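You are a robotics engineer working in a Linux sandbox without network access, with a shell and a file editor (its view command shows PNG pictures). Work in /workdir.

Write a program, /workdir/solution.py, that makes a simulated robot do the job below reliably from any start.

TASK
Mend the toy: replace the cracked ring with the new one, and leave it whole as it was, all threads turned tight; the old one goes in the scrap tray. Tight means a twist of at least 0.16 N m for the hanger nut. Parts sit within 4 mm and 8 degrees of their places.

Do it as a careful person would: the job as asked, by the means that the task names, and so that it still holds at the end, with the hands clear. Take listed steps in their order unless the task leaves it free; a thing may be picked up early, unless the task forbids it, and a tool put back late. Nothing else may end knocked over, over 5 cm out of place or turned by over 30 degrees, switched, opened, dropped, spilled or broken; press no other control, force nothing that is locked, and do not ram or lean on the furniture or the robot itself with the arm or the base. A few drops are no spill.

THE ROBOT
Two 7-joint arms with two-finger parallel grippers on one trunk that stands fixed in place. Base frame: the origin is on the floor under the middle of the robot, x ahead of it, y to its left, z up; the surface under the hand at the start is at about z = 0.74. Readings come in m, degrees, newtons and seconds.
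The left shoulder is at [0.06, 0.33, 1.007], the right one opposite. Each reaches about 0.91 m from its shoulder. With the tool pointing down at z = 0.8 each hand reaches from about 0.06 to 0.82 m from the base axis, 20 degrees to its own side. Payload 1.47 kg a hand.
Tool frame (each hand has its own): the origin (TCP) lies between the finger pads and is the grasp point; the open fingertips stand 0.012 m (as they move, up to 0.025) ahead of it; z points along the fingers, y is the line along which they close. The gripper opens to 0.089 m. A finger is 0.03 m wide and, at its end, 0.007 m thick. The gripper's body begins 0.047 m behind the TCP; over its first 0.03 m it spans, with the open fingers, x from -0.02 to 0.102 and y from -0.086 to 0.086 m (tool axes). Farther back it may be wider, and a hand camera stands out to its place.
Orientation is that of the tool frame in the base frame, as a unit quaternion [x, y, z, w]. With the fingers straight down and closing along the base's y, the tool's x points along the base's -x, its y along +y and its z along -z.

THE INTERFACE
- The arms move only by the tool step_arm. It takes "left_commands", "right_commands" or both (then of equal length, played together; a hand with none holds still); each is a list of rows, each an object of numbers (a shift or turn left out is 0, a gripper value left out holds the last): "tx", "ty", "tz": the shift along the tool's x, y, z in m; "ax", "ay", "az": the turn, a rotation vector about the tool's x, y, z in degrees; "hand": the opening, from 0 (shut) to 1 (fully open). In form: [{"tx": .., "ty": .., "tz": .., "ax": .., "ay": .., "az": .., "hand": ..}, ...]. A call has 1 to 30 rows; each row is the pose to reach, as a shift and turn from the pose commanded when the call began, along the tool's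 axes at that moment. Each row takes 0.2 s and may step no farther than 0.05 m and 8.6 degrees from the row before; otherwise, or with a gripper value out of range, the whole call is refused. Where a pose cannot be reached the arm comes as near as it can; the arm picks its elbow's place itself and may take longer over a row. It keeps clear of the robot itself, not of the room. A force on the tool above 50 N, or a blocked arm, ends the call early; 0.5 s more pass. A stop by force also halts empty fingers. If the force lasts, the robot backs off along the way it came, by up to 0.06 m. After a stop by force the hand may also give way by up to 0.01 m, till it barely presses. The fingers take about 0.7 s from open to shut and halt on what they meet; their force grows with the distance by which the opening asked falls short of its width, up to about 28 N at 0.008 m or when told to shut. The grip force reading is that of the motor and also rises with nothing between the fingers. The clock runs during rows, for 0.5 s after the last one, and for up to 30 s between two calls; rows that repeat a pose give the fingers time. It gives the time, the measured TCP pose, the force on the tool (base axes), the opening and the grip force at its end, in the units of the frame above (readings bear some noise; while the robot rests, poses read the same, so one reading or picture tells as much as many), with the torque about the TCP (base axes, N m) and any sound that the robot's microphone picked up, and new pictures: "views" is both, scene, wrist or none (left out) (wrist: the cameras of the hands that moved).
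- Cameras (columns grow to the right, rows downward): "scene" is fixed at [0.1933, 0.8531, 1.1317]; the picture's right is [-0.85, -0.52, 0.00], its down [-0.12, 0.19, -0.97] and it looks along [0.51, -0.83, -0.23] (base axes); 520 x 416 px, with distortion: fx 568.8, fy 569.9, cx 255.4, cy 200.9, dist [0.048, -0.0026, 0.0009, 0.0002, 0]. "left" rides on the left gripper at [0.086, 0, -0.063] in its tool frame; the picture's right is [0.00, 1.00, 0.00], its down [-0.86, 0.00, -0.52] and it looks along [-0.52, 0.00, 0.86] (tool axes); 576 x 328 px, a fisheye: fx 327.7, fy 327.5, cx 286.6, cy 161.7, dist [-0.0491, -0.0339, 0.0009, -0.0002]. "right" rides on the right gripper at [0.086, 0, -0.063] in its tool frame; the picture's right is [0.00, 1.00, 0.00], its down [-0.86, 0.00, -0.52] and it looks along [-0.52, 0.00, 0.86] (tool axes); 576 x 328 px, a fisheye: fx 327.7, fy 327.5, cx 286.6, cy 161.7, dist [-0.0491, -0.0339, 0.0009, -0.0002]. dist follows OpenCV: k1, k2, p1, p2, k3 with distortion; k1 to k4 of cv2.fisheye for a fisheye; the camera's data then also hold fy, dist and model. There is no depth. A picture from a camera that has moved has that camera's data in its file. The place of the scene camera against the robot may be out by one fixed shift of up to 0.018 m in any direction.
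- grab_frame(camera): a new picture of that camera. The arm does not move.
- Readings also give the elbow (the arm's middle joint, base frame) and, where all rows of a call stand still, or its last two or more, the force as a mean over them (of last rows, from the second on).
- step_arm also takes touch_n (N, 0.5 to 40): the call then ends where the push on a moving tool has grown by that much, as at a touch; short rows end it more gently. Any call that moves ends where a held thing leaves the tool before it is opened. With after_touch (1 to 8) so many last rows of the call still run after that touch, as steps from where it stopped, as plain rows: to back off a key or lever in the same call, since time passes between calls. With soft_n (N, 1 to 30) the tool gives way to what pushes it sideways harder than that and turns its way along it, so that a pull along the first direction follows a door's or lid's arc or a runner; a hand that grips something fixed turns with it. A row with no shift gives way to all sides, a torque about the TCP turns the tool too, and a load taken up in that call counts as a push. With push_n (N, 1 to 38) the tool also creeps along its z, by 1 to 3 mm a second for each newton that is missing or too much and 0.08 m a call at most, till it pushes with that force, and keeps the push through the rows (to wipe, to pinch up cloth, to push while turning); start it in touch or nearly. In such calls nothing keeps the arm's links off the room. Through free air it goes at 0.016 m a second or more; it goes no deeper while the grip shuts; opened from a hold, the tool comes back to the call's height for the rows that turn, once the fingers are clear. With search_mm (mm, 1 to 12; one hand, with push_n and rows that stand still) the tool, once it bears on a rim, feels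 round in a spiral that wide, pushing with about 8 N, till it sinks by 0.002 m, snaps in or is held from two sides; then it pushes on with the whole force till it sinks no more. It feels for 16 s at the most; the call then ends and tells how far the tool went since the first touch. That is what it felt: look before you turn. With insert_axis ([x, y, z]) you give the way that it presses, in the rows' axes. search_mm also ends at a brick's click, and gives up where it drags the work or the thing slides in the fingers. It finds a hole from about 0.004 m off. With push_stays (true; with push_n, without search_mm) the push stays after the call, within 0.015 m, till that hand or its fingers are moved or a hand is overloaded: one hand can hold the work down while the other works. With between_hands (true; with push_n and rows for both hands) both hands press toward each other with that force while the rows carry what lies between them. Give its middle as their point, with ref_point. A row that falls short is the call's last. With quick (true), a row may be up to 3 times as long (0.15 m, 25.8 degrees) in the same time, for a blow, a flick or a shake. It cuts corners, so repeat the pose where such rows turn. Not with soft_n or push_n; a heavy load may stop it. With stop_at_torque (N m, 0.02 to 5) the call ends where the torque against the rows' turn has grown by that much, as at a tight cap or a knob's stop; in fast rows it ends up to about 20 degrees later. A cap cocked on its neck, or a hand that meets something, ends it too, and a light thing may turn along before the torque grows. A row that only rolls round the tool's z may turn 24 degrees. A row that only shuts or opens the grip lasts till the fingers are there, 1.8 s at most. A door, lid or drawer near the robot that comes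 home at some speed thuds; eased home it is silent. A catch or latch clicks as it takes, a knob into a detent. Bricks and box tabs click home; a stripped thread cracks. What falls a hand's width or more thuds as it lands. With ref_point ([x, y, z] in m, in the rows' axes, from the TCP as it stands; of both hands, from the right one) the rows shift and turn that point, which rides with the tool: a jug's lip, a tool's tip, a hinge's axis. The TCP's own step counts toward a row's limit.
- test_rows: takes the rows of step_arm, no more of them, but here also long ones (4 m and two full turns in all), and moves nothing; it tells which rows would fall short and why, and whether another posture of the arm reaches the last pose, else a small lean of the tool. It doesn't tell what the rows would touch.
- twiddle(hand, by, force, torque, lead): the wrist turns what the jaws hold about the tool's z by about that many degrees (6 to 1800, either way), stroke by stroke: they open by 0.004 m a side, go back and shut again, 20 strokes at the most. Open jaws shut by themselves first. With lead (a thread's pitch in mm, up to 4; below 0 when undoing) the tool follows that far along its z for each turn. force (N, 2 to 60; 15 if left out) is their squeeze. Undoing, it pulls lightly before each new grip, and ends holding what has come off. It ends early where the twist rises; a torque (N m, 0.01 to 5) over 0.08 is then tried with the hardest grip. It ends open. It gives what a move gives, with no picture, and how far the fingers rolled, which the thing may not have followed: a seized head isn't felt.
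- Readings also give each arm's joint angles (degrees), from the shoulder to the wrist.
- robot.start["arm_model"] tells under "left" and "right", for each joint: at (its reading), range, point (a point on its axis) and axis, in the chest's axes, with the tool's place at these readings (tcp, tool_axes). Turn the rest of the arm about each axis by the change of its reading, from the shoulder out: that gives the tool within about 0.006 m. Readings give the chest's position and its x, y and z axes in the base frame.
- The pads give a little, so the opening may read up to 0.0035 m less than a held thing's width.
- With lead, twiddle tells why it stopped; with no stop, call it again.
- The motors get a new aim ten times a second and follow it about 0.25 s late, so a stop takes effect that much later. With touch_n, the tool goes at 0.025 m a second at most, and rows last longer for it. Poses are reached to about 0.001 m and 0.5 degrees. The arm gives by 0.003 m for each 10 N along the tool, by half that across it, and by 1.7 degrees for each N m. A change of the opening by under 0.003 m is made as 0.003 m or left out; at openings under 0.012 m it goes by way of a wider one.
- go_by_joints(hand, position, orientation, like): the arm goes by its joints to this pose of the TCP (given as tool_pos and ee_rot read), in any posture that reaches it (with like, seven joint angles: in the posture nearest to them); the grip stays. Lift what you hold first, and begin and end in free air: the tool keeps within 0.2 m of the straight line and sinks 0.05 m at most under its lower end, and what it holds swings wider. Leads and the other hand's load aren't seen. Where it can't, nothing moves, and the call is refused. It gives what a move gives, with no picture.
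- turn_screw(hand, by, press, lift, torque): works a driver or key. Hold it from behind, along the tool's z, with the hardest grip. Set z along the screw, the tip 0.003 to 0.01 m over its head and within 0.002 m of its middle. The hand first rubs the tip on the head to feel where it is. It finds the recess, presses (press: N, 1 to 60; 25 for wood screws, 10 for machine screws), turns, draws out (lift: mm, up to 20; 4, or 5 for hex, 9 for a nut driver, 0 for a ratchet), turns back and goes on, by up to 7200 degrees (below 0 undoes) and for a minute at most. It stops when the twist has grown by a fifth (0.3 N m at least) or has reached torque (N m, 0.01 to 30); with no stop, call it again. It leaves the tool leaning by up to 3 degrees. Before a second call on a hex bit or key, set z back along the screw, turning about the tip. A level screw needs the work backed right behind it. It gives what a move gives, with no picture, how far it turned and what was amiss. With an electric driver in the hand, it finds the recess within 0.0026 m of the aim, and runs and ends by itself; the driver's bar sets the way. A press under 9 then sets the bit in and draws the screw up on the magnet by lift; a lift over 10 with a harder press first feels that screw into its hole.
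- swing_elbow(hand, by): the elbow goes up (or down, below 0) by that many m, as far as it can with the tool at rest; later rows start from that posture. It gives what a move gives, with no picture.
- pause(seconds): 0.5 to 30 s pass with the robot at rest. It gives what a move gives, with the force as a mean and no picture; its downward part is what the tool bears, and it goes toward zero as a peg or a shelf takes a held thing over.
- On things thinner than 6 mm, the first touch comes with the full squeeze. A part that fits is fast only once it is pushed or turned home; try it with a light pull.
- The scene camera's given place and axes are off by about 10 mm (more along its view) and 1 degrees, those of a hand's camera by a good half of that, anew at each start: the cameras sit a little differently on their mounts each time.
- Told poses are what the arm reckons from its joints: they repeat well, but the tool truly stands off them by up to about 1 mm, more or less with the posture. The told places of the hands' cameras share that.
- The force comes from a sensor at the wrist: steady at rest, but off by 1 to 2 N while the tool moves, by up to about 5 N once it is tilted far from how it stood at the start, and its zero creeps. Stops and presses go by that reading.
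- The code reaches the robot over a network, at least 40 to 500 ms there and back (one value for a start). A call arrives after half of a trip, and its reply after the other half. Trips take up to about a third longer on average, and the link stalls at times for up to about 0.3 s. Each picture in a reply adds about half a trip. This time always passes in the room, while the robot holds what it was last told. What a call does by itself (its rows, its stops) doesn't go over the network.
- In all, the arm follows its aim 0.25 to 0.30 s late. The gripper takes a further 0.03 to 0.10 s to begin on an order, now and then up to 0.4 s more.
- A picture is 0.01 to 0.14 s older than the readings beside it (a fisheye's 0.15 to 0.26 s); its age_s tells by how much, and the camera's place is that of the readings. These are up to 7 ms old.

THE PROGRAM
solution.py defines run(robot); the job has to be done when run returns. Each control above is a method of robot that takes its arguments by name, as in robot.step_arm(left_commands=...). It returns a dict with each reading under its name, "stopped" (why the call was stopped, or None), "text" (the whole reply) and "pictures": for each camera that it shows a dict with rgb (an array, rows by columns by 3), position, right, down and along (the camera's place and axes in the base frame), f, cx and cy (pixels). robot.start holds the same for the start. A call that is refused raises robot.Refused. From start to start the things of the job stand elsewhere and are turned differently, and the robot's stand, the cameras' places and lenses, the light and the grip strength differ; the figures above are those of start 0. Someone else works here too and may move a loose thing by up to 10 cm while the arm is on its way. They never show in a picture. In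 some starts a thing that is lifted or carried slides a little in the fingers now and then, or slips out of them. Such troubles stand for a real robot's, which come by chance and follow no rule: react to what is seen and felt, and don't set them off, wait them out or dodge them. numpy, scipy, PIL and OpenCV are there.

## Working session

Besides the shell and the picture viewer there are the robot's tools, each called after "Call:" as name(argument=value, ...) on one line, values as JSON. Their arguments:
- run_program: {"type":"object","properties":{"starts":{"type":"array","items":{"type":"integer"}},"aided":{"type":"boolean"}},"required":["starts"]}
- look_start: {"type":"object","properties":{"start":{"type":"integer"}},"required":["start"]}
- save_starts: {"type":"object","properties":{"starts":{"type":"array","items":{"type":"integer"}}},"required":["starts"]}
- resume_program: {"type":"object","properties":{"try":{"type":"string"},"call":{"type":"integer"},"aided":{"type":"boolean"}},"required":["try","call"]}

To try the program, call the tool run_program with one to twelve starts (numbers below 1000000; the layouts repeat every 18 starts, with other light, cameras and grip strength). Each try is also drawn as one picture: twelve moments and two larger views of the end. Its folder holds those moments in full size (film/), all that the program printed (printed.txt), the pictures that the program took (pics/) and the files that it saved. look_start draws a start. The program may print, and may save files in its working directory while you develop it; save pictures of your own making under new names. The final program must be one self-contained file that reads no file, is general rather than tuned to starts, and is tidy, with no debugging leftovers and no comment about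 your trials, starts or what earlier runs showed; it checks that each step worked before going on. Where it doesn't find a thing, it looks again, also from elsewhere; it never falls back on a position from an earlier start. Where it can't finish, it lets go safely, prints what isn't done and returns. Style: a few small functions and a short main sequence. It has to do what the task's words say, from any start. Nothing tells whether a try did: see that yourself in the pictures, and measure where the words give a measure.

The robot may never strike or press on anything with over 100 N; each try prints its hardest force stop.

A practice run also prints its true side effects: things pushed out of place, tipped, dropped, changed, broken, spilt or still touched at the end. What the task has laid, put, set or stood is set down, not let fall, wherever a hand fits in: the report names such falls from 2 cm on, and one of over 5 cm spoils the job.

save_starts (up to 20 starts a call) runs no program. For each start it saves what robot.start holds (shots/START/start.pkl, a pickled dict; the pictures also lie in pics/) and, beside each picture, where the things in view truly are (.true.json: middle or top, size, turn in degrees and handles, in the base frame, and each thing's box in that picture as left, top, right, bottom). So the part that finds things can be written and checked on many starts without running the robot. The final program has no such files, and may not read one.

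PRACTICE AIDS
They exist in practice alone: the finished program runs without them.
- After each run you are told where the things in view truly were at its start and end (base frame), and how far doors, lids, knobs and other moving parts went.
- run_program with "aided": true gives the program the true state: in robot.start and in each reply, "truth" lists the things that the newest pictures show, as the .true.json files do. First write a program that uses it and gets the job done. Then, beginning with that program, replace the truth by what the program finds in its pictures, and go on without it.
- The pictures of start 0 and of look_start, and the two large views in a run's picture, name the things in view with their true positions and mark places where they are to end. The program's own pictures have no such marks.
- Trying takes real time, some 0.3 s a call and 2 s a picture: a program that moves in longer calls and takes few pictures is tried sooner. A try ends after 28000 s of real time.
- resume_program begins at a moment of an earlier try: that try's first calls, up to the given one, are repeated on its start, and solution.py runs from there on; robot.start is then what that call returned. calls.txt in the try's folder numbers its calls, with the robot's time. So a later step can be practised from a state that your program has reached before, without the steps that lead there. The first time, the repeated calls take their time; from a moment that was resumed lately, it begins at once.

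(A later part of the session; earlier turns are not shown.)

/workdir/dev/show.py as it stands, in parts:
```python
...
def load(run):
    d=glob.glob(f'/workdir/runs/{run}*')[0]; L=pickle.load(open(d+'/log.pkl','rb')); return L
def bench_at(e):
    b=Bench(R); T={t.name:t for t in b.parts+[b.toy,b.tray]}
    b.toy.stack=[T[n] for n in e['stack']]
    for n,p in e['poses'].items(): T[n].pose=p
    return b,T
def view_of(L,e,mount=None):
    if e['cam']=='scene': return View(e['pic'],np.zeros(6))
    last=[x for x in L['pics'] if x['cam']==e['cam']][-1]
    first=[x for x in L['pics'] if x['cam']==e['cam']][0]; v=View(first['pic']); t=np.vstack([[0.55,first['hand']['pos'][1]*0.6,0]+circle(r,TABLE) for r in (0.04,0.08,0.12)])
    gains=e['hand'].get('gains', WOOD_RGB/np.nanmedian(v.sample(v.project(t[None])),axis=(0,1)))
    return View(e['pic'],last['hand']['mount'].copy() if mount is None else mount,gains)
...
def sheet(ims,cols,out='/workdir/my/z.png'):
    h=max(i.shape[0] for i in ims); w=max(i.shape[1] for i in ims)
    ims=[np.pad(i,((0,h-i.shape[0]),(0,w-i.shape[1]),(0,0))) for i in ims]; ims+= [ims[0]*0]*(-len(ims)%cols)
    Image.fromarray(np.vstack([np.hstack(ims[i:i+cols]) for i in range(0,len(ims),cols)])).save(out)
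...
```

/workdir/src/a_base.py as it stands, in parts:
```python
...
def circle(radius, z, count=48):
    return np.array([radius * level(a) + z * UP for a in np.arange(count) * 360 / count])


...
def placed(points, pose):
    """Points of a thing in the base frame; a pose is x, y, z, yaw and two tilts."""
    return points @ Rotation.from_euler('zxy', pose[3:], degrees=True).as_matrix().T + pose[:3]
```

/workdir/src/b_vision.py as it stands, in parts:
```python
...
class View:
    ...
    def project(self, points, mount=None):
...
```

```bash
cd /workdir/src; cat e_job.py
```

```text
# ---------------------------------------------------------------- the bench: what is where

class Bench:
    """What is known of the table and the things on it, and where the hands have room."""

    def __init__(self, robot):
        self.robot = robot
        self.hands = self.left, self.right = Hand(robot, 'left'), Hand(robot, 'right')
        self.toy, self.tray = Toy(), scrap_tray()
        self.cracked, self.new = ring('cracked ring', 'pale'), ring('new ring', 'green')
        self.nut = hanger_nut()
        self.parts = [self.cracked, self.new, lick('pink lick', 'pink'), ring('yellow roller', 'yellow'),
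                      lick('brown lick', 'brown'), self.nut]
        self.margin, self.fixtures = None, []
        self.order, self.yaws, self.toy_home = None, {}, None
        self.tight = False

    def loose(self):
        held = [hand.load for hand in self.hands]
        return [part for part in self.parts if part not in self.toy.stack + held]

    def in_tray(self, part):
        return part in self.loose() and apart(part.pose, self.tray.pose) < 0.055

    def toy_at_home(self):
        return self.toy_home is None or apart(self.toy.pose, self.toy_home) < 0.015

    def obstacles(self, hand, *but):
        things = [t for t in [self.toy, self.tray] + self.loose() if t not in but and t.pose is not None]
        columns = self.fixtures + [column for thing in things for column in thing.columns()]
        if self.right.pressing and hand is self.left:
            columns += [(x, y, r, z + r) for x, y, z, r in self.right.spheres(self.right.pos, *self.right.aim)]
        return np.array(columns)

    def map_table(self, views):
        """Note where there is bare table, and take whatever stands behind that as in the way."""
        grid = table_grid(0.01)
        wood = np.array([view.shows('wood', grid) for view in views])
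        bare = np.sum(wood > 0.6, axis=0) >= np.maximum(1, 0.3 * np.isfinite(wood).sum(0))
        for thing in [self.toy, self.tray] + self.loose():
            bare |= np.linalg.norm(grid[..., :2] - thing.pose[:2], axis=-1) < thing.radius + 0.015
        bare = ndimage.binary_fill_holes(ndimage.median_filter(bare, 5))
        self.margin = 0.01 * ndimage.distance_transform_edt(bare)
        depth = 0.01 * ndimage.distance_transform_edt(~bare)
        behind = np.maximum.accumulate(bare, axis=0) & ~bare & (depth < 0.12)
        grid[..., 2] += 2.5 * depth
        self.fixtures = [(x, y, 0.008, top) for x, y, top in grid[::2, ::2][behind[::2, ::2]]]

    def grip_heading(self, hand, pitch, point, but, wanted=None):
        """Cost and heading of the best way to have the tool at the point; wanted is (heading, period)."""
        columns = self.obstacles(hand, *but)
        columns = columns[np.linalg.norm(columns[:, :2] - point[:2], axis=1) < 0.35]
        best = (np.inf, None)
        for turn in np.arange(-80, -13, 2) if pitch == TILTED else np.arange(-335, -14, 5):
            heading = hand.azimuth(point) + turn
            poses = [point, point - 0.02 * level(heading) * (pitch == TILTED), standoff(point, heading, pitch, self.toy in but)]
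            longest = hand.stretch(at_height(point, HIGH), heading, pitch)
            cost = (min(-35 - turn, 90) / 50) ** 2 + (max(0, longest - 0.675) / 0.01) ** 2
            if wanted:
                cost += min(6, (wrap(heading - wanted[0], wanted[1]) / 3) ** 2)
            if cost < best[0] and longest < 0.71 and min(hand.stretch(p, heading, pitch) for p in poses) > 0.26:
                gap = min(clearance(hand.spheres(p, heading, pitch), columns) for p in poses)
                if gap > 0.004:
                    best = min(best, (cost + (max(0, 0.03 - gap) / 0.008) ** 2, heading))
        return best

    def heading_for(self, hand, pitch, point, but, wanted=None):
        cost, heading = self.grip_heading(hand, pitch, point, but, wanted)
        if heading is None:
            raise Trouble(f'the {hand.side} hand has no room at the {but[0].name}')
        return heading

    def spot_cost(self, thing, spot, grips):
        """How badly a spot suits a thing that has to be gripped there in each of these ways."""
        return sum(self.grip_heading(hand, pitch, at_height(spot, TABLE + z), [thing])[0]
                   for hand, pitch, z in grips)

    def free_spot(self, thing, grips, near):
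        """The best bare spot near a place, away from the other things and the ways to them."""
        spots = table_grid(0.01)[::2, ::2][self.margin[::2, ::2] > thing.radius + 0.045]
        costs = np.linalg.norm(spots[:, :2] - near[:2], axis=1) / 0.05
        for other in [self.toy, self.tray] + self.loose():
            if other is not thing:
                gaps = np.linalg.norm(spots[:, :2] - other.pose[:2], axis=1) - other.radius - thing.radius
                wanted = 0.12 if other in (self.toy, self.new) and thing is not self.toy else 0.07
                costs += np.where(gaps < 0.025, np.inf, (np.maximum(0, wanted - gaps) / 0.015) ** 2)
        best, chosen = np.inf, None
        for i in np.argsort(costs):
            if costs[i] < best:
                cost = costs[i] + self.spot_cost(thing, spots[i], grips)
                if cost < best:
                    best, chosen = cost, spots[i]
        if chosen is None:
            raise Trouble(f'there is no free spot for the {thing.name}')
        return chosen


def clearance(spheres, columns):
    """The least gap between spheres (x, y, z, radius) and columns (x, y, radius, top)."""
    columns = np.reshape(columns, (-1, 4))
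    aside = np.linalg.norm(spheres[:, None, :2] - columns[:, :2], axis=-1) - columns[:, 2]
    above = spheres[:, 2:3] - columns[:, 3]
    return np.min(np.hypot(np.maximum(aside, 0), np.maximum(above, 0)) - spheres[:, 3:], initial=1.0)


def standoff(point, heading, pitch, tall):
    """From where a hand has a last full look at what it is to grip at the point."""
    if pitch == TILTED:
        return at_height(point - (0.09 if tall else 0.04) * level(heading), LOW)
    return at_height(point, max(LOW, point[2] + 0.055))


# ---------------------------------------------------------------- looking

def locate(thing, views, leeway=0.02, any_turn=False, needed=0.4):
    """Refine a thing's pose in the views, which have to show it about where it was."""
    period = 360 / thing.lobes if thing.lobes else 0
    turns = np.arange(4) * period / 4 if any_turn and period else [0]
    leeway = [leeway, leeway, 0, period / (3 if any_turn else 30), 0, 0]
    fits = [fit(views, thing.pieces(), thing.pose + [0, 0, 0, turn, 0, 0], leeway) for turn in turns]
    pose, support = max(fits, key=lambda result: result[1])
    if support < needed:
        raise Trouble(f'the {thing.name} is not where it was')
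    thing.put(pose)


def search(bench, thing, views):
    """Find a thing on the table, looking from more places for as long as it does not show."""
    for more in [None] + [(hand, turn) for turn in (-30, -100, -260) for hand in bench.hands]:
        if more:
            hand, turn = more
            point = hand.shoulder * [1, 0.4, 0] + [0.48, 0, HIGH + 0.05]
            hand.move(point, hand.azimuth(point) + turn, UPRIGHT)
            views.append(hand.look())
            hand.retire()
        place, score = find(thing, views, bench.margin)
        if score > 0.2:
            return thing.put([*place, 0 if thing.pose is None else thing.pose[3], 0, 0])
    raise Trouble(f'the {thing.name} is nowhere to be seen')


def seated(toy, part, views):
    """How clearly the views show the part's colour on the spindle, right above the known stack."""
    middle, seen = toy.pose[:3] + (toy.seat() + 0.5 * part.height) * UP, []
    for view in views:
        front = [0.9 * part.radius * level(bearing(view.eye - middle) + turn) for turn in (-30, -10, 10, 30)]
        seen.append(view.shows(part.colour, middle + np.array([front])).mean())
    return np.median([value for value in seen if np.isfinite(value)] or [0])


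def read_stack(bench, views):
    """Tell from the colours on the spindle which parts are on it."""
    toy = bench.toy
    toy.stack = []
    while toy.seat() < TIP:
        part = max(bench.loose(), key=lambda part: seated(toy, part, views))
        if seated(toy, part, views) < 0.4:
            break
        toy.stack.append(part)
    toy.put(toy.pose)


def calibrate(bench, hand):
    """Learn how the hand's camera sits from several views of the toy, which the left also places."""
    toy, views, first = bench.toy, [], hand is bench.left
    azimuth, distance = hand.azimuth(toy.pose), apart(toy.pose, hand.shoulder)
    hand.mount[:] = 0
    if first:
        above = at_height(hand.shoulder + min(distance, 0.66) * level(azimuth), HIGH)
        for turn in (-320, -230, -140, -50):
            hand.move(above, azimuth + turn, UPRIGHT)
            views.append(hand.look())
        toy.put(fit(views, toy.pieces(), toy.pose, [0.02, 0.02, 0, 0, 0, 0], MOUNT_LEEWAY)[0])
    heading, back = azimuth - (45 if first else 20), max(0.11, distance - 0.72)
    for aside, z, pitch in ((0, HIGH, STEEP), (0, 0.90, TILTED), (0.05, LOW, TILTED), (-0.05, LOW, TILTED)):
        hand.move(at_height(toy.pose[:3] - back * level(heading) + aside * level(heading + 90), z), heading, pitch)
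        views.append(hand.look())
    hand.retire()
    leeway = [0.02 * first] * 2 + [0] * 4
    toy.put(fit(views, toy.pieces(), toy.pose, leeway, MOUNT_LEEWAY)[0])
    if first:
        read_stack(bench, views[-4:])
    pose, support = fit(views, toy.pieces(), toy.pose, leeway, MOUNT_LEEWAY)
    toy.put(pose)
    supports = [fit([view], toy.pieces(), toy.pose, [0.002] * 2 + [0] * 4)[1] for view in views]
    if support < 0.55 or min(supports) < 0.4 or np.abs(hand.mount[:3]).max() > 0.03:
        hand.mount[:] = 0
        raise Trouble(f'the views of the {hand.side} camera do not agree')
    hand.calibrated = True
    return views


def survey(bench):
    """Take the hands out of the way and find everything afresh."""
    for hand in bench.hands:
        if hand.pressing:
            release_foot(bench)
        if not hand.load:
            hand.open()
        hand.retire()
    scene = View(bench.robot.grab_frame(camera='scene')['pictures']['scene'])
    views = [hand.look() for hand in bench.hands] + [scene]
    bench.toy.stack = []
    search(bench, bench.toy, views)
    if bench.left.calibrated:
        locate(bench.toy, views[:1 + bench.right.calibrated], needed=0.3)
        read_stack(bench, views)
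    for hand in bench.hands:
        if not hand.calibrated:
            views += [view for view in calibrate(bench, hand) if view.eye[2] > HIGH]
    for thing in [bench.tray] + bench.loose():
        search(bench, thing, views)
    if bench.margin is None:
        bench.map_table(views)
    if bench.order is None:
        bench.order = [bench.new if part is bench.cracked else part for part in bench.toy.stack]


def check_hold(hand):
    """See how the load really sits in the fingers, and return its tilt."""
    thing = hand.load
    leeway = [0.01, 0.01, 0.01, 4 if thing.lobes else 0, 6, 6]
    pose, support = fit([hand.look()], thing.pieces(), thing.pose, leeway)
    if support < 0.3:
        return np.inf
    thing.put(pose)
    hand.take(thing)
    return np.hypot(*pose[4:])


# ---------------------------------------------------------------- picking and placing

def travel(bench, hand, goal, heading, pitch):
    """Go over to the goal: an empty hand above everything, a load as low as there is room."""
    z, load = HIGH, hand.load
    if load:
        columns = bench.obstacles(hand, load)
        way = np.linspace([*hand.pos, hand.heading, hand.pitch], [*goal, heading, pitch], 30)
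        for z in np.append(np.arange(TABLE - hand.hold[2] + 0.012, HIGH, 0.02), HIGH):
            spheres = np.vstack([hand.spheres(at_height(p, z), *p[3:]) for p in way])
            rim = np.vstack([placed(circle(load.radius, 0, 12), hand.load_pose(at_height(p, z), p[3])) for p in way])
            if clearance(np.vstack([spheres, np.column_stack([rim, 0 * rim[:, 0]])]), columns) > 0.018:
                break
    step = 0.012 if load is bench.toy else 0.03
    if load or hand.pos[2] < z:
        hand.move(at_height(hand.pos, z), step=step)
    hand.move(at_height(goal, z), heading, pitch, step)
    if goal[2] < z - 0.003:
        hand.glide(goal)
    hand.rise(goal[2])


def reach_for(bench, hand, pitch, thing, height, short):
    """Bring the open fingers round a thing at a height over its foot, looking at each stage."""
    owner = bench.toy if thing in bench.toy.stack else thing
    tall = owner is bench.toy

    def point():
        return thing.pose[:3] + height * UP - short * level(heading)

    heading = bench.heading_for(hand, pitch, thing.pose[:3] + height * UP, [owner])
    back = 0.10 if pitch == TILTED else 0.03 * (not tall)
    travel(bench, hand, at_height(point() - back * level(heading), HIGH), heading, max(pitch, STEEP))
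    hand.open()
    view = hand.look()
    needed = 0.15 if bench.right.pressing and tall else 0.4
    locate(owner, [view], any_turn=True, needed=needed)
    if thing.lobes and tall:
        locate(thing, [view], 0.001, any_turn=True)
    heading = bench.heading_for(hand, pitch, point(), [owner])
    travel(bench, hand, standoff(point(), heading, pitch, tall), heading, pitch)
    locate(owner, [hand.look()], needed=needed)
    if pitch == TILTED:
        hand.rise(point()[2])
        hand.glide(at_height(point(), hand.pos[2]))
    hand.glide(point())
    hand.settle(point())


def pick(bench, hand, pitch, thing):
    """Grip a thing and lift it free of the table or the spindle."""
    on_toy = thing in bench.toy.stack
    reach_for(bench, hand, pitch, thing, thing.grip, 0.003 if pitch == TILTED else 0)
    hand.grasp(thing)
    if on_toy:
        bench.toy.stack.remove(thing)
        bench.yaws.setdefault(len(bench.toy.stack), thing.pose[3] - bench.toy.pose[3])
        hand.glide(at_height(hand.pos, TABLE + TIP + 0.008 + thing.grip), 0.004)
        hand.move(hand.pos - 0.09 * level(hand.heading))
    else:
        hand.move(hand.pos + 0.012 * UP, step=0.004)


def set_down(bench, hand, place, heading):
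    """Lower the load at the place until it stands, let go and draw back."""
    thing = hand.load
    travel(bench, hand, hand.tool_for(place + 0.012 * UP, heading), heading, hand.aim[1])
    hand.probe(hand.pos - 0.03 * UP, 0.002, 2.5 + 2 * (thing is bench.toy))
    if not -0.012 < thing.pose[2] - place[2] < 0.008:
        raise Trouble(f'the {thing.name} did not come to stand')
    hand.open(hand.width + 0.012)
    thing.put([*thing.pose[:2], place[2], *thing.pose[3:]])
    hand.glide(at_height(hand.pos, max(LOW, hand.pos[2] + 0.05)))


def park(bench, hand, *grips):
    """Set the load down where this hand, and any other grips, can take it up again."""
    thing, pitch, toy = hand.load, hand.aim[1], bench.toy
    near = thing.pose if thing is toy else toy.pose[:3] - 0.15 * level(bench.left.azimuth(toy.pose) - 60)
    spot = bench.free_spot(thing, [(hand, pitch, thing.grip), *grips], near)
    set_down(bench, hand, spot, bench.heading_for(hand, pitch, spot + thing.grip * UP, [thing]))


def pick_somehow(bench, thing, grips):
    """Pick a thing with the best of these hands and pitches."""
    hand, pitch = min(grips, key=lambda grip: bench.spot_cost(thing, thing.pose, [(*grip, thing.grip)]))
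    for other in bench.hands:
        if other is not hand and not other.pressing:
            other.retire()
    pick(bench, hand, pitch, thing)
    return hand


def fetch(bench, hand, pitch, part):
    """Pick a part in this way, after moving it to a better spot if there is no room for that."""
    if part in bench.loose() and bench.spot_cost(part, part.pose, [(hand, pitch, part.grip)]) > 8:
        helper = pick_somehow(bench, part, [(h, p) for h in bench.hands for p in (UPRIGHT, TILTED) if not h.pressing])
        park(bench, helper, (hand, pitch, part.grip))
    pick_somehow(bench, part, [(hand, pitch)])


def feel_down(hand, centre, bottom, step, radii):
    """Lower the load's underside to a height, trying round the centre where it is held up."""
    shifts = [np.zeros(3)] + [shift for radius in radii for shift in circle(radius, 0, 6 + int(800 * radius))]
    for i, shift in enumerate(shifts):
        goal = hand.tool_for(at_height(centre + shift, bottom), hand.aim[0])
        if i:
            hand.move(hand.pos + 0.003 * UP)
            hand.settle(at_height(goal, hand.pos[2]))
        if not hand.probe(goal, step, 2.5) or hand.pos[2] < goal[2] + 0.002:
            return centre + shift
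    raise Trouble(f'the {hand.load.name} does not go onto the spindle')


def bring_over_tip(bench, hand, heading, pitch):
    """Hold the load just above the spindle's tip, with its hole on the axis."""
    toy, thing = bench.toy, hand.load

    def over_tip(gap):
        return hand.tool_for(toy.pose[:3] + (TIP + gap) * UP, heading)

    travel(bench, hand, standoff(over_tip(0.01), heading, pitch, True) if pitch == TILTED else over_tip(0.025), heading, pitch)
    locate(toy, [hand.look()], needed=0.15 if bench.right.pressing else 0.4)
    check_hold(hand)
    hand.rise(over_tip(0.012)[2])
    hand.move(over_tip(0.012))
    if check_hold(hand) > 3.5 or hand.hold[2] > 0.002 - thing.grip or np.linalg.norm(hand.hold[:2]) > 0.012:
        raise Trouble(f'the {thing.name} has shifted in the fingers')
    hand.settle(over_tip(0.004))


# ---------------------------------------------------------------- the steps of the job

def toy_grips(bench):
    return [(bench.left, UPRIGHT, bench.toy.grip), (bench.left, TILTED, 0.06), (bench.right, TILTED, 0.032)]


def lift_toy(bench):
    return pick_somehow(bench, bench.toy, [(bench.left, UPRIGHT), (bench.left, TILTED), (bench.right, TILTED)])


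def make_room(bench):
    """Stand the toy where both hands can work on it, unless it does already."""
    if bench.spot_cost(bench.toy, bench.toy.pose, toy_grips(bench)) > 9:
        if bench.toy_home is None:
            bench.toy_home = bench.toy.pose[:3]
        park(bench, lift_toy(bench), *toy_grips(bench))


def put_toy_back(bench):
    toy = bench.toy
    if not bench.toy_at_home():
        hand = lift_toy(bench)
        point = bench.toy_home + toy.grip * UP
        set_down(bench, hand, bench.toy_home, bench.heading_for(hand, hand.aim[1], point, [toy], (-hand.hold[3], 360)))


def hold_foot(bench):
    """Press the toy's foot onto the table with the right fingertips, one each side of the hub."""
    hand = bench.right
    if hand.pressing:
        return
    bench.left.retire()
    reach_for(bench, hand, TILTED, bench.toy, 0.037, 0.022)
    hand.open(0.064)
    if not hand.probe(hand.pos - 0.015 * UP, 0.003, 3):
        raise Trouble('the fingers did not find the foot of the toy')
    hand.play([{}] * 15, push_n=20, push_stays=True, insert_axis=(-UP @ hand.axes).tolist())
    if hand.force[2] < 15:
        raise Trouble('the foot of the toy is not held')
    hand.pressing = True


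def release_foot(bench):
    hand = bench.right
    hand.pressing = False
    hand.play([hand.row(hand.pos + 0.004 * i * UP, hand.heading, hand.pitch) for i in range(1, 6)])
    hand.open()
    hand.move(at_height(hand.pos - 0.07 * level(hand.heading), LOW))
    hand.retire()


def undo_nut(bench):
    hand, nut = bench.left, bench.nut
    hold_foot(bench)
    reach_for(bench, hand, UPRIGHT, nut, nut.grip, 0)
    bench.tight = False
    if not any('come off' in hand.twiddle(by=-900, torque=0.8, lead=-1.5) for _ in range(3)):
        raise Trouble('the nut does not come off')
    nut.put([*(hand.pos - (nut.grip + 0.003) * UP), 0, 0, 0])
    hand.grasp(nut)
    bench.toy.stack.remove(nut)
    hand.glide(hand.pos + 0.025 * UP, 0.003)
    check_hold(hand)
    park(bench, hand)
    hand.retire()
    release_foot(bench)


def scrap(bench):
    """Lay the cracked ring in the middle of the tray."""
    hand, old, tray = bench.right, bench.cracked, bench.tray
    fetch(bench, hand, TILTED, old)
    for back, z in ((0.15, 0.88), (0.10, LOW)):
        point = tray.pose[:3] + (0.004 + old.grip) * UP
        heading = bench.heading_for(hand, TILTED, point, [tray], (tray.pose[3], 90))
        travel(bench, hand, at_height(point - back * level(heading), z), heading, TILTED)
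        locate(tray, [hand.look()], any_turn=True)
    check_hold(hand)
    set_down(bench, hand, tray.pose[:3] + 0.004 * UP, heading)


def put_on(bench, part):
    """Slide a part down the spindle, turned as it was, and leave it on its seat."""
    hand, toy = bench.left, bench.toy
    fetch(bench, hand, TILTED, part)
    seat = TABLE + toy.seat()
    wanted = (bench.yaws.get(len(toy.stack), 0) + toy.pose[3] - hand.hold[3], 360 / (part.lobes or 1))
    heading = bench.heading_for(hand, TILTED, at_height(toy.pose, seat + part.grip), [toy], wanted)
    bring_over_tip(bench, hand, heading, TILTED)
    centre = feel_down(hand, toy.pose[:3], TABLE + TIP - 0.006, 0.002, (0.0025, 0.005))
    centre = feel_down(hand, centre, TABLE + SHOULDER - 0.007, 0.002, (0.0012, 0.0024))
    centre = feel_down(hand, centre, seat + 0.006, 0.004, (0.001,))
    hand.probe(hand.pos - 0.014 * UP, 0.002, 2.5)
    hand.open()
    hand.rise(max(LOW, hand.pos[2] + 0.005))
    hand.move(hand.pos - 0.10 * level(heading))
    if seated(toy, part, [hand.look()]) < 0.4:
        raise Trouble(f'the {part.name} is not on its seat')
    toy.stack.append(part)


def start_nut(bench):
    """Set the nut on the thread, far enough down to be turned on."""
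    hand, toy, nut = bench.left, bench.toy, bench.nut
    fetch(bench, hand, UPRIGHT, nut)
    heading = bench.heading_for(hand, UPRIGHT, toy.pose[:3] + (TIP + nut.grip) * UP, [toy])
    bring_over_tip(bench, hand, heading, UPRIGHT)
    hand.probe(hand.pos - 0.02 * UP, 0.0015, 3)
    if nut.pose[2] > TABLE + TIP - 0.003:
        hand.play([{}] * 5, push_n=8, search_mm=4)
    if not -0.010 < nut.pose[2] - TABLE - TIP < -0.003:
        raise Trouble('the nut does not find the thread')
    toy.stack.append(nut)


def tighten_nut(bench):
    hand, nut = bench.left, bench.nut
    hold_foot(bench)
    if nut in bench.toy.stack:
        reach_for(bench, hand, UPRIGHT, nut, nut.grip + 0.007, 0)
    else:
        start_nut(bench)
    if not any('twist' in hand.twiddle(by=720, torque=0.25, lead=1.5) for _ in range(4)):
        raise Trouble('the nut does not get tight')
    hand.play([{'hand': 0.0}] * 3)
    hand.play([{'az': turn} for turn in (1, 2, 3, 4, 4, 4)])
    twist = hand.torque[2]
    hand.open()
    hand.rise()
    hand.retire()
    release_foot(bench)
    if twist < 0.2:
        raise Trouble(f'the nut holds only {twist:.2f} N m')
    bench.tight = True


def undone(bench):
    """What is still missing, by the latest look."""
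    checks = {'the cracked ring is not in the tray': bench.order and bench.in_tray(bench.cracked),
              'the toy is not whole': bench.toy.stack == bench.order, 'the nut is not tight': bench.tight,
              'the toy is not back in its place': bench.toy_at_home()}
    return [text for text, passed in checks.items() if not passed]


def mend(bench):
    """Do whatever is left of the job."""
    toy = bench.toy
    for hand in bench.hands:
        if hand.load:
            park(bench, hand)
    if not bench.tight:
        make_room(bench)
    while toy.stack != bench.order[:len(toy.stack)]:
        top = toy.stack[-1]
        if top is bench.nut:
            undo_nut(bench)
        elif top is bench.cracked:
            scrap(bench)
        else:
            fetch(bench, bench.left, TILTED, top)
            park(bench, bench.left)
    if not bench.in_tray(bench.cracked):
        scrap(bench)
    for part in bench.order[len(toy.stack):-1]:
        put_on(bench, part)
    if not bench.tight:
        tighten_nut(bench)
    put_toy_back(bench)


def run(robot):
    bench = Bench(robot)
    bench.right.unfold()
    bench.left.unfold()
    for _ in range(3):
        try:
            survey(bench)
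            if not undone(bench):
                print('The toy is mended.')
                return
            mend(bench)
        except Trouble as trouble:
            print(f'Looking again: {trouble}.')
    print('Not done:', '; '.join(undone(bench)))
```

```bash
cd /workdir/src; cat z_log.py ed.py build.sh; cat ../dev/show.py; cat ../dev/t6.py; ls ../runs ../dev; nproc
```

```text
# ---- development logging
import pickle as _pk, functools as _ft, traceback as _tb
_LOG = open('log.txt', 'w'); _S = dict(t=0, n=0, truth={}, depth=0, bench=None); _PICS = []
_NAMES = {'toy': 'toy spindle', 'new ring': 'ring', 'pink lick': 'pink salt lick', 'brown lick': 'brown molasses lick'}
def _say(*a):
    print(f"{_S['n']:4d} {_S['t']:6.1f}", ' ' * _S['depth'], *a, file=_LOG, flush=True)
def _r(v, k=1): return np.round(np.asarray(v, float), k).tolist()
def _vs(thing):
    t = _S['truth'].get(_NAMES.get(thing.name, thing.name))
    if not t or thing.pose is None: return ''
    z = t['foot_top_z'][0]
    return f"err {_r((thing.pose[:3] - [*t['centre'][:2], z]) * 1000)} yaw {wrap(thing.pose[3] - t['yaw'], 360 / (thing.lobes or 1)):.0f} true yaw {t['yaw']} tilt {t['tilt']}"
class _Robot:
    def __init__(s, r): s.r = r; s.start = r.start; s.Refused = r.Refused
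    def __getattr__(s, k):
        f = getattr(s.r, k)
        def g(**kw):
            rep = f(**kw); _S['n'] += 1; _S['t'] = rep.get('time_s', _S['t'])
            if k == 'grab_frame':
                _S['truth'] = {t['name']: t for t in rep.get('truth') or []}
                b = _S['bench']; h = {'left': b.left, 'right': b.right}.get(kw['camera'])
                _PICS.append(dict(n=_S['n'], cam=kw['camera'], pic=rep['pictures'][kw['camera']], truth=_S['truth'], stack=[p.name for p in b.toy.stack],
                                  poses={t.name: None if t.pose is None else t.pose.copy() for t in b.parts + [b.toy, b.tray]},
                                  hand=h and dict(pos=h.pos, heading=h.heading, pitch=h.pitch, width=h.width, mount=h.mount.copy(), gains=h.gains, load=h.load and h.load.name)))
            elif rep.get('stopped') or k != 'step_arm' or 'push_n' in kw:
                side = kw.get('hand') or ('left' if 'left_commands' in kw else 'right')
                _say('*', k, side, (rep.get('stopped') or '')[:95], _r(rep[side + '_tool_pos'], 4), rep[side + '_contact_force'], rep[side + '_gripper_width'], rep.get('fingers rolled', ''), rep.get('strokes', ''))
            if k != 'grab_frame':
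                _S['rep'] = rep
                if rep.get('sound') or 'sound' in rep.get('text', ''): _say('SOUND', [l for l in rep['text'].split('\n') if 'sound' in l])
            return rep
        return g
def _nm(a):
    if isinstance(a, (Thing,)): return a.name
    if isinstance(a, Hand): return a.side
    if isinstance(a, np.ndarray) and a.size < 7: return str(_r(a, 4))
    if isinstance(a, (int, float, np.floating, np.integer)): return f'{a:.4g}'
    return None
def _trace(name, after=None):
    f = globals()[name]
    @_ft.wraps(f)
    def g(*a, **k):
        if not after: _say(name, *[x for x in map(_nm, a) if x])
        _S['depth'] += 1
        try: r = f(*a, **k)
        except Trouble as e:
            if not hasattr(e, 'told'): e.told = 1; _say('TROUBLE', name, e, 'support', _S.get('sup'), [_r(_S['rep'][s + '_joint angles'], 0) for s in ('left', 'right')])
            raise
        finally: _S['depth'] -= 1
        if after: after(r, *a)
        return r
    globals()[name] = g
def _fit(r, *a): _S['sup'] = (_S.get('sup', [])[-3:] + [round(float(r[1]), 2)]); _S['fit'] = r[0]
_trace('fit', _fit)
_trace('find', lambda r, t, *a: _say('find', t.name, _r(r[0][:2], 3), round(float(r[1]), 2)))
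_trace('locate', lambda r, t, *a: _say('locate', t.name, _r(t.pose[:2], 4), _S['sup'][-1], _vs(t)))
_trace('check_hold', lambda r, h: _say('hold', h.load.name, _r(h.hold[:3] * 1000), 'tilt', _r(_S['fit'][4:]), 'w', h.width, _S['sup'][-1], _vs(h.load)))
_trace('read_stack', lambda r, b, v: _say('stack', [p.colour for p in b.toy.stack]))
_trace('calibrate', lambda r, b, h: _say('calibrated', h.side, _r(h.mount[:3] * 1000), _r(np.degrees(h.mount[3:]), 2), _S['sup'], _vs(b.toy)))
for _n in 'survey reach_for pick set_down park feel_down bring_over_tip make_room put_toy_back hold_foot release_foot undo_nut scrap put_on start_nut tighten_nut mend travel'.split(): _trace(_n)
_init = Bench.__init__
def _init2(s, r): _init(s, r); _S['bench'] = s
Bench.__init__ = _init2
_run = run
def run(robot):
    try: _run(_Robot(robot))
    except Exception: _say(_tb.format_exc()); print(_tb.format_exc()[-600:])
    finally:
        b = _S['bench']; _pk.dump(dict(pics=_PICS, margin=b.margin, fixtures=b.fixtures), open('log.pkl', 'wb'))
def sub(f,a,b,n=1):
    s=open(f).read(); assert s.count(a)>=1,(f,a); open(f,'w').write(s.replace(a,b) if n==0 else s.replace(a,b,n))
def swap(f,start,end,new):
    s=open(f).read(); a=s.index(start); b=s.index(end,a+1) if end else len(s); open(f,'w').write(s[:a]+new+s[b:])
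#!/bin/bash
cd /workdir/src; cat a_base.py b_vision.py c_things.py d_hand.py e_job.py > ../dev/v.py
if [ "$1" = final ]; then cp ../dev/v.py ../solution.py; else cat ../dev/v.py z_log.py > ../solution.py; fi
python3 -m pyflakes ../dev/v.py 2>/dev/null; python3 -c "import ast;ast.parse(open('../solution.py').read())"; wc -l ../dev/v.py
from v import *
import pickle, sys, glob
from PIL import Image
class R: 
    start=pickle.load(open('/workdir/shots/0/start.pkl','rb'))
def load(run):
    d=glob.glob(f'/workdir/runs/{run}*')[0]; L=pickle.load(open(d+'/log.pkl','rb')); return L
def bench_at(e):
    b=Bench(R); T={t.name:t for t in b.parts+[b.toy,b.tray]}
    b.toy.stack=[T[n] for n in e['stack']]
    for n,p in e['poses'].items(): T[n].pose=p
    return b,T
def view_of(L,e,mount=None):
    if e['cam']=='scene': return View(e['pic'],np.zeros(6))
    last=[x for x in L['pics'] if x['cam']==e['cam']][-1]
    first=[x for x in L['pics'] if x['cam']==e['cam']][0]; v=View(first['pic']); t=np.vstack([[0.55,first['hand']['pos'][1]*0.6,0]+circle(r,TABLE) for r in (0.04,0.08,0.12)])
    gains=e['hand'].get('gains', WOOD_RGB/np.nanmedian(v.sample(v.project(t[None])),axis=(0,1)))
    return View(e['pic'],last['hand']['mount'].copy() if mount is None else mount,gains)
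def draw(view,items,zoom=1):
    im=cv2.resize(view.picture['rgb'],None,fx=zoom,fy=zoom,interpolation=cv2.INTER_CUBIC)
    pt=lambda q: tuple(np.round(q*zoom+(zoom-1)/2).astype(int))
    for pieces,pose in items:
        for rim,found,n in view.edges(pieces,pose,3):
            for q,f in zip(view.project(placed(rim,pose)),found):
                ok=np.isfinite(f[0]) and np.linalg.norm(f-q)<1.2
                cv2.circle(im,pt(q),1 if zoom>1 else 0,(0,255,255) if ok else (255,0,255),-1)
    return im
def sheet(ims,cols,out='/workdir/my/z.png'):
    h=max(i.shape[0] for i in ims); w=max(i.shape[1] for i in ims)
    ims=[np.pad(i,((0,h-i.shape[0]),(0,w-i.shape[1]),(0,0))) for i in ims]; ims+= [ims[0]*0]*(-len(ims)%cols)
    Image.fromarray(np.vstack([np.hstack(ims[i:i+cols]) for i in range(0,len(ims),cols)])).save(out)
if __name__=='__main__':
    L=load(sys.argv[1]); ns=list(map(int,sys.argv[2:])); ims=[]
    for e in L['pics']:
        if e['n'] in ns:
            im=e['pic']['rgb'].copy(); cv2.putText(im,str(e['n']),(5,20),0,0.7,(255,0,255),2); ims.append(im)
    if not ns: print([(e['n'],e['cam'][0]) for e in L['pics']])
    else: sheet(ims,3)
from show import *
L=load('013'); ims=[]; E={e['n']:e for e in L['pics']}
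np.set_printoptions(precision=4,suppress=True,linewidth=200)
e=E[69]; b,T=bench_at(e); v=view_of(L,e); n=b.nut
p,q=fit([v],n.pieces(),n.pose,[.01,.01,.01,0,6,6]); print(p,q); ims.append(draw(v,[(n.pieces(),p)],2)[:,200:950])
e=E[173]; b,T=bench_at(e); v=view_of(L,e); c=b.cracked
p,q=fit([v],c.pieces(),c.pose,[.01,.01,.01,4,6,6]); print(p-c.pose,q,e['truth']['cracked ring'],c.pose, e['hand'])
ims.append(draw(v,[(c.pieces(),p),(b.tray.pieces(),np.array([0.625,-0.1,0.74,90,0,0]))],2)[:,200:950])
for n in (9,30):
    e=E[n]; v=view_of(L,e); p,q=fit([v],b.tray.pieces(),np.array([0.625,-0.1,0.74,90,0,0]),[.02,.02,0,10,0,0]); print(p,q)
    c=v.project(p[:3]); ims.append(cv2.getRectSubPix(draw(v,[(b.tray.pieces(),p)],4),(750,656),tuple(map(float,c*4))))
sheet(ims,2)
../dev:
cam.py
e1.py
e2.py
e3.py
e4.py
e5.py
e6.py
e7.py
e8.py
e9.py
kin.py
last.sh
lib0.py
lib1.py
show.py
t1.py
t2.py
t3.py
t4.py
t5.py
t6.py
t7.py
v.py
vis.py

../runs:
002_start0
003_start17
004_start7
005_start17
006_start17
007_start11
007_start12
007_start2
007_start3
008_start17
009_start17
010_start17
012_start0
013_start0
2
```

```bash
cd /workdir/runs/013_start0; ls; cut -c1-210 log.txt | head -150; cat ../../shots/0/pics/*scene*.true.json 2>/dev/null | head -c 3000; ls ../../shots/0 ../../shots/0/pics
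```

```text
calls.txt
film
film.png
log.pkl
log.txt
pics
printed.txt
solution.py
   1    1.5  * go_by_joints right  [0.4396, -0.2708, 1.0798] [0.3, -0.3, -0.2] 0.0888  
   2    8.1  * go_by_joints left  [0.4406, 0.3904, 1.0798] [-0.3, 0.1, -0.1] 0.0888  
   2    8.1  survey
   9   13.3   find toy [0.594, 0.224] 0.4
  28   54.0    stack ['pale', 'pink', 'yellow', 'brown', 'red']
  28   54.0   calibrated left [-0.1, 0.9, 11.2] [0.22, 0.16, 0.34] [0.69, 0.78, 0.85, 0.82] err [-0.1, 0.4, -0.0] yaw 107 true yaw -107.0 tilt 0
  38   74.1   calibrated right [2.6, -1.8, 0.7] [0.88, -0.56, -0.28] [0.78, 0.79, 0.78, 0.73] err [-0.1, 0.4, -0.0] yaw 107 true yaw -107.0 tilt 0
  38   74.1   find scrap tray [0.631, -0.105] 0.47
  38   74.1   find new ring [0.512, 0.005] 0.67
  38   74.1  mend
  38   74.1   make_room
  38   74.1   undo_nut
  38   74.1    hold_foot
  39   77.6     reach_for right 46 toy 0.037 0.022
  39   77.6      travel right [0.4649, 0.2012, 1.0] 10.52 70
  42   83.2      locate toy [0.585, 0.2238] 0.73 err [-0.0, 0.8, -0.0] yaw 107 true yaw -107.0 tilt 0
  42   83.2      travel right [0.4752, 0.2014, 0.85] 11.52 46
  46   93.9      locate toy [0.5843, 0.2237] 0.8 err [-0.7, 0.7, -0.0] yaw 107 true yaw -107.0 tilt 0
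  53  110.8     * step_arm right stopped in row 4 (right hand): the force on the tool changed by as much as was asked; the comma [0.5627, 0.2204, 0.773] [-0.3, 0.7, -0.1] 0.064  
  54  114.6     * step_arm right  [0.5659, 0.2238, 0.7731] [-1.8, -1.9, 20.3] 0.0624  
  54  114.6    reach_for left 90 hanger nut 0.027 0
  54  114.6     travel left [0.5843, 0.2237, 1.0] -31.47 90
  57  118.6     locate toy [0.5881, 0.2284] 0.41 err [0.1, 0.4, -0.0] yaw 107 true yaw -107.0 tilt 0
  57  118.6     travel left [0.5881, 0.2284, 0.988] -30.9 90
  61  123.7     locate toy [0.5881, 0.2285] 0.42 err [0.1, 0.5, -0.0] yaw 107 true yaw -107.0 tilt 0
  65  207.0    * twiddle left  [0.5884, 0.2279, 0.9387] [-0.2, -0.1, -0.1] 0.0636 -890.0 6
  66  251.9    * twiddle left it has come off its thread and is still held [0.5887, 0.2285, 0.9473] [0.1, 0.1, -0.4] 0.0424 -550.0 4
  69  256.4    hold hanger nut [-2.1, 0.6, -29.9] tilt [-0.4, 3.1] w 0.0424 0.48 err [-1.7, 1.3, 1.1] yaw 105 true yaw -105.0 tilt 1
  69  256.4    park left
  69  256.4     set_down left [0.51, 0.4, 0.74] -36.17
  69  256.4      travel left [0.5114, 0.3983, 0.7819] -36.17 90
  74  273.7      * step_arm left stopped in row 9 (left hand): the force on the tool changed by as much as was asked; the comman [0.5118, 0.3981, 0.7706] [-0.2, 0.2, -0.1] 0.0424  
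  78  284.5    release_foot
  79  286.2     * step_arm right stopped in row 5 (right hand): the held thing left the tool; the commanded pose is now the meas [0.5623, 0.2196, 0.7734] [0.1, 0.4, 0.2] 0.0636  
  84  298.4   pick left 46 brown lick
  84  298.4    reach_for left 46 brown lick 0.034 0.003
  84  298.4     travel left [0.5177, 0.3037, 1.0] -46.89 70
  87  302.2     locate toy [0.5883, 0.2262] 0.78 err [1.3, -0.8, -0.0] yaw 106 true yaw -106.0 tilt 0
  87  302.2     travel left [0.5248, 0.2942, 0.85] -46.94 46
  92  314.4     locate toy [0.5874, 0.2273] 0.79 err [0.4, 0.3, -0.0] yaw 106 true yaw -106.0 tilt 0
 100  333.8   park left
 100  333.8    set_down left [0.63, 0.42, 0.74] -31.04
 100  333.8     travel left [0.6272, 0.4216, 0.7856] -31.04 46
 104  343.3     * step_arm left stopped in row 9 (left hand): the force on the tool changed by as much as was asked; the comman [0.6269, 0.4214, 0.7737] [-0.2, 0.6, -0.3] 0.056  
 107  350.5   pick left 46 yellow roller
 107  350.5    reach_for left 46 yellow roller 0.03 0.003
 107  350.5     travel left [0.5172, 0.3027, 1.0] -47.03 70
 111  356.5     locate toy [0.5877, 0.2266] 0.76 err [0.7, -0.4, -0.0] yaw 106 true yaw -106.0 tilt 0
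 111  356.5     locate yellow roller [0.5864, 0.228] 0.69 err [-0.6, 1.0, -0.0] yaw 4 true yaw -106.0 tilt 0
 111  356.5     travel left [0.5227, 0.2958, 0.85] -46.78 46
 116  368.7     locate toy [0.5871, 0.2278] 0.81 err [0.1, 0.8, -0.0] yaw 106 true yaw -106.0 tilt 0
 124  389.1   park left
 124  389.1    set_down left [0.53, 0.52, 0.74] -13.99
 124  389.1     travel left [0.5274, 0.5211, 0.7813] -13.99 46
 128  399.6     * step_arm left stopped in row 8 (left hand): the force on the tool changed by as much as was asked; the comman [0.5277, 0.5216, 0.7698] [-0.3, 0.5, -0.3] 0.0545  
 131  407.0   pick left 46 pink lick
 131  407.0    reach_for left 46 pink lick 0.034 0.003
 131  407.0     travel left [0.5168, 0.3031, 1.0] -46.99 70
 135  413.9     locate toy [0.5879, 0.2271] 0.8 err [-0.1, 0.1, -0.0] yaw 106 true yaw -106.0 tilt 0
 135  413.9     travel left [0.5244, 0.2949, 0.85] -46.86 46
 140  425.9     locate toy [0.5876, 0.2273] 0.77 err [-0.4, 0.3, -0.0] yaw 106 true yaw -106.0 tilt 0
 147  446.9   park left
 147  446.9    set_down left [0.41, 0.3, 0.74] -52.92
 147  446.9     travel left [0.4079, 0.3021, 0.7867] -52.92 46
 151  456.1     * step_arm left stopped in row 9 (left hand): the force on the tool changed by as much as was asked; the comman [0.4089, 0.3022, 0.7747] [-0.7, 1.1, -0.5] 0.056  
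 153  461.9   scrap
 155  467.5    pick right 46 cracked ring
 155  467.5     reach_for right 46 cracked ring 0.03 0.003
 155  467.5      travel right [0.4864, 0.2084, 1.0] 10.57 70
 158  473.4      locate toy [0.5875, 0.2279] 0.76 err [-0.5, 0.9, -0.0] yaw 106 true yaw -106.0 tilt 0
 158  473.4      locate cracked ring [0.5863, 0.2279] 0.8 err [-0.7, 0.9, -0.0] yaw 0 true yaw -106.0 tilt 0
 158  473.4      travel right [0.495, 0.2104, 0.85] 10.8 46
 162  484.1      locate toy [0.5877, 0.2284] 0.88 err [-0.3, 1.4, -0.0] yaw 106 true yaw -106.0 tilt 0
 169  508.3    travel right [0.4808, -0.104, 0.88] -0.52 46
 173  515.8     TROUBLE locate the scrap tray is not where it was support [0.23, 0.27, 0.31, 0.13] [[-7.0, -18.0, -2.0, 117.0, -0.0, 81.0, 150.0], [64.0, -2.0, -34.0, 143.0, -93.0, 22.0, -64.0]]
 173  515.8  survey
 180  524.0   find toy [0.59, 0.227] 0.53
 180  524.0   locate toy [0.5852, 0.227] 0.82 err [0.2, 0.0, 0.0] yaw 95 true yaw -95.0 tilt 0
 180  524.0   stack ['red']
 180  524.0   find scrap tray [0.64, -0.104] 0.42
 180  524.0   find new ring [0.514, 0.009] 0.59
 180  524.0   find pink lick [0.419, 0.293] 0.29
 180  524.0   find yellow roller [0.532, 0.522] 0.45
 180  524.0   find brown lick [0.639, 0.417] 0.36
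 180  524.0  mend
 180  524.0   park right
 180  524.0    set_down right [0.41, 0.16, 0.74] 19.46
 180  524.0     travel right [0.4076, 0.1583, 0.7814] 19.46 90
 186  537.2      TROUBLE travel the right hand fell short support [0.27, 0.31, 0.13, 0.82] [[-7.0, -18.0, -1.0, 117.0, -0.0, 81.0, 150.0], [176.0, -86.0, -90.0, 98.0, -85.0, 89.0, -103.0]]
 186  537.2  survey
 193  546.2   TROUBLE survey the right hand fell short support [0.27, 0.31, 0.13, 0.82] [[-7.0, -18.0, -1.0, 117.0, -0.0, 81.0, 150.0], [175.0, -61.0, -89.0, 91.0, -61.0, 90.0, -111.0]]
{"time_s": 0.0, "things": [{"name": "toy spindle", "centre": [0.585, 0.223, 0.829], "size": [0.096, 0.096, 0.178], "yaw": -107.0, "tilt": 0, "foot_top_z": [0.74, 0.918], "box": [207, 329, 275, 364]}, {"name": "ring", "centre": [0.511, 0.005, 0.753], "size": [0.055, 0.055, 0.026], "yaw": -67.0, "tilt": 0, "foot_top_z": [0.74, 0.766], "box": [331, 287, 365, 313]}, {"name": "pink salt lick", "centre": [0.585, 0.223, 0.817], "size": [0.056, 0.056, 0.042], "yaw": -107.0, "tilt": 0, "foot_top_z": [0.796, 0.838], "box": [221, 281, 261, 319]}, {"name": "yellow roller", "centre": [0.585, 0.223, 0.851], "size": [0.055, 0.055, 0.026], "yaw": -107.0, "tilt": 0, "foot_top_z": [0.838, 0.864], "box": [221, 266, 261, 289]}, {"name": "brown molasses lick", "centre": [0.585, 0.223, 0.885], "size": [0.056, 0.056, 0.042], "yaw": -107.0, "tilt": 0, "foot_top_z": [0.864, 0.906], "box": [221, 233, 262, 272]}, {"name": "hanger nut", "centre": [0.585, 0.223, 0.93], "size": [0.044, 0.044, 0.046], "yaw": -107.0, "tilt": 0, "foot_top_z": [0.906, 0.953], "box": [225, 202, 258, 240]}, {"name": "cracked ring", "centre": [0.585, 0.223, 0.783], "size": [0.055, 0.055, 0.026], "yaw": -107.0, "tilt": 0, "foot_top_z": [0.77, 0.796], "box": [221, 312, 261, 336]},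 {"name": "toy scrap", "top": [0.625, -0.1, 0.744], "size": [0.124, 0.104], "yaw": -90.0}, {"name": "scrap tray", "centre": [0.625, -0.1, 0.755], "size": [0.13, 0.11, 0.03], "yaw": -90.0, "tilt": 0, "foot_top_z": [0.74, 0.77], "box": [274, 247, 351, 290]}]}../../shots/0:
pics
start.pkl

../../shots/0/pics:
000_left.json
000_left.png
000_left.true.json
000_right.json
000_right.png
000_right.true.json
000_scene.json
000_scene.png
000_scene.true.json
```

View /workdir/start0/pics/000_scene.png

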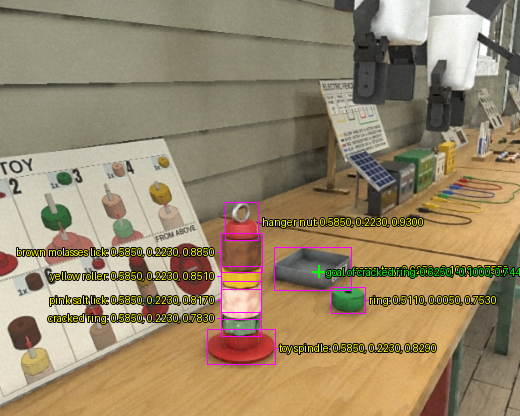

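```bash
cd /workdir/dev; cat > t8.py <<'E'
from show import *
L=load('013'); ims=[]; E={e['n']:e for e in L['pics']}
print([(e['n'],e['cam'][0]) for e in L['pics']])
for n in (9,30,173,180):
    e=E[n]; v=view_of(L,e); b,T=bench_at(e)
    im=cv2.resize(v.picture['rgb'],None,fx=4,fy=4,interpolation=cv2.INTER_CUBIC)
    P=np.array([0.625,-0.1,0.74,90,0,0])
    for z in (0,0.03):
        c=np.array([[-1,-1],[1,-1],[1,1],[-1,1],[-1,-1]])*[0.065,0.055]
        pts=np.vstack([np.linspace([*c[i],z],[*c[i+1],z],25) for i in range(4)])
        for q in v.project(placed(pts,P)): cv2.circle(im,tuple(np.round(q*4+1.5).astype(int)),1,(255,0,255) if z else (0,255,255),-1)
    c=v.project(P[:3]+[0,0,0.015]); ims.append(cv2.getRectSubPix(im,(900,600),tuple(map(float,c*4))))
sheet(ims,2)
E
python3 t8.py
```

```text
[(7, 's'), (8, 'l'), (9, 'r'), (12, 'l'), (14, 'l'), (16, 'l'), (18, 'l'), (20, 'l'), (22, 'l'), (24, 'l'), (26, 'l'), (30, 'r'), (32, 'r'), (34, 'r'), (36, 'r'), (42, 'r'), (46, 'r'), (57, 'l'), (61, 'l'), (69, 'l'), (87, 'l'), (92, 'l'), (111, 'l'), (116, 'l'), (135, 'l'), (140, 'l'), (158, 'r'), (162, 'r'), (173, 'r'), (178, 's'), (179, 'l'), (180, 'r')]
```

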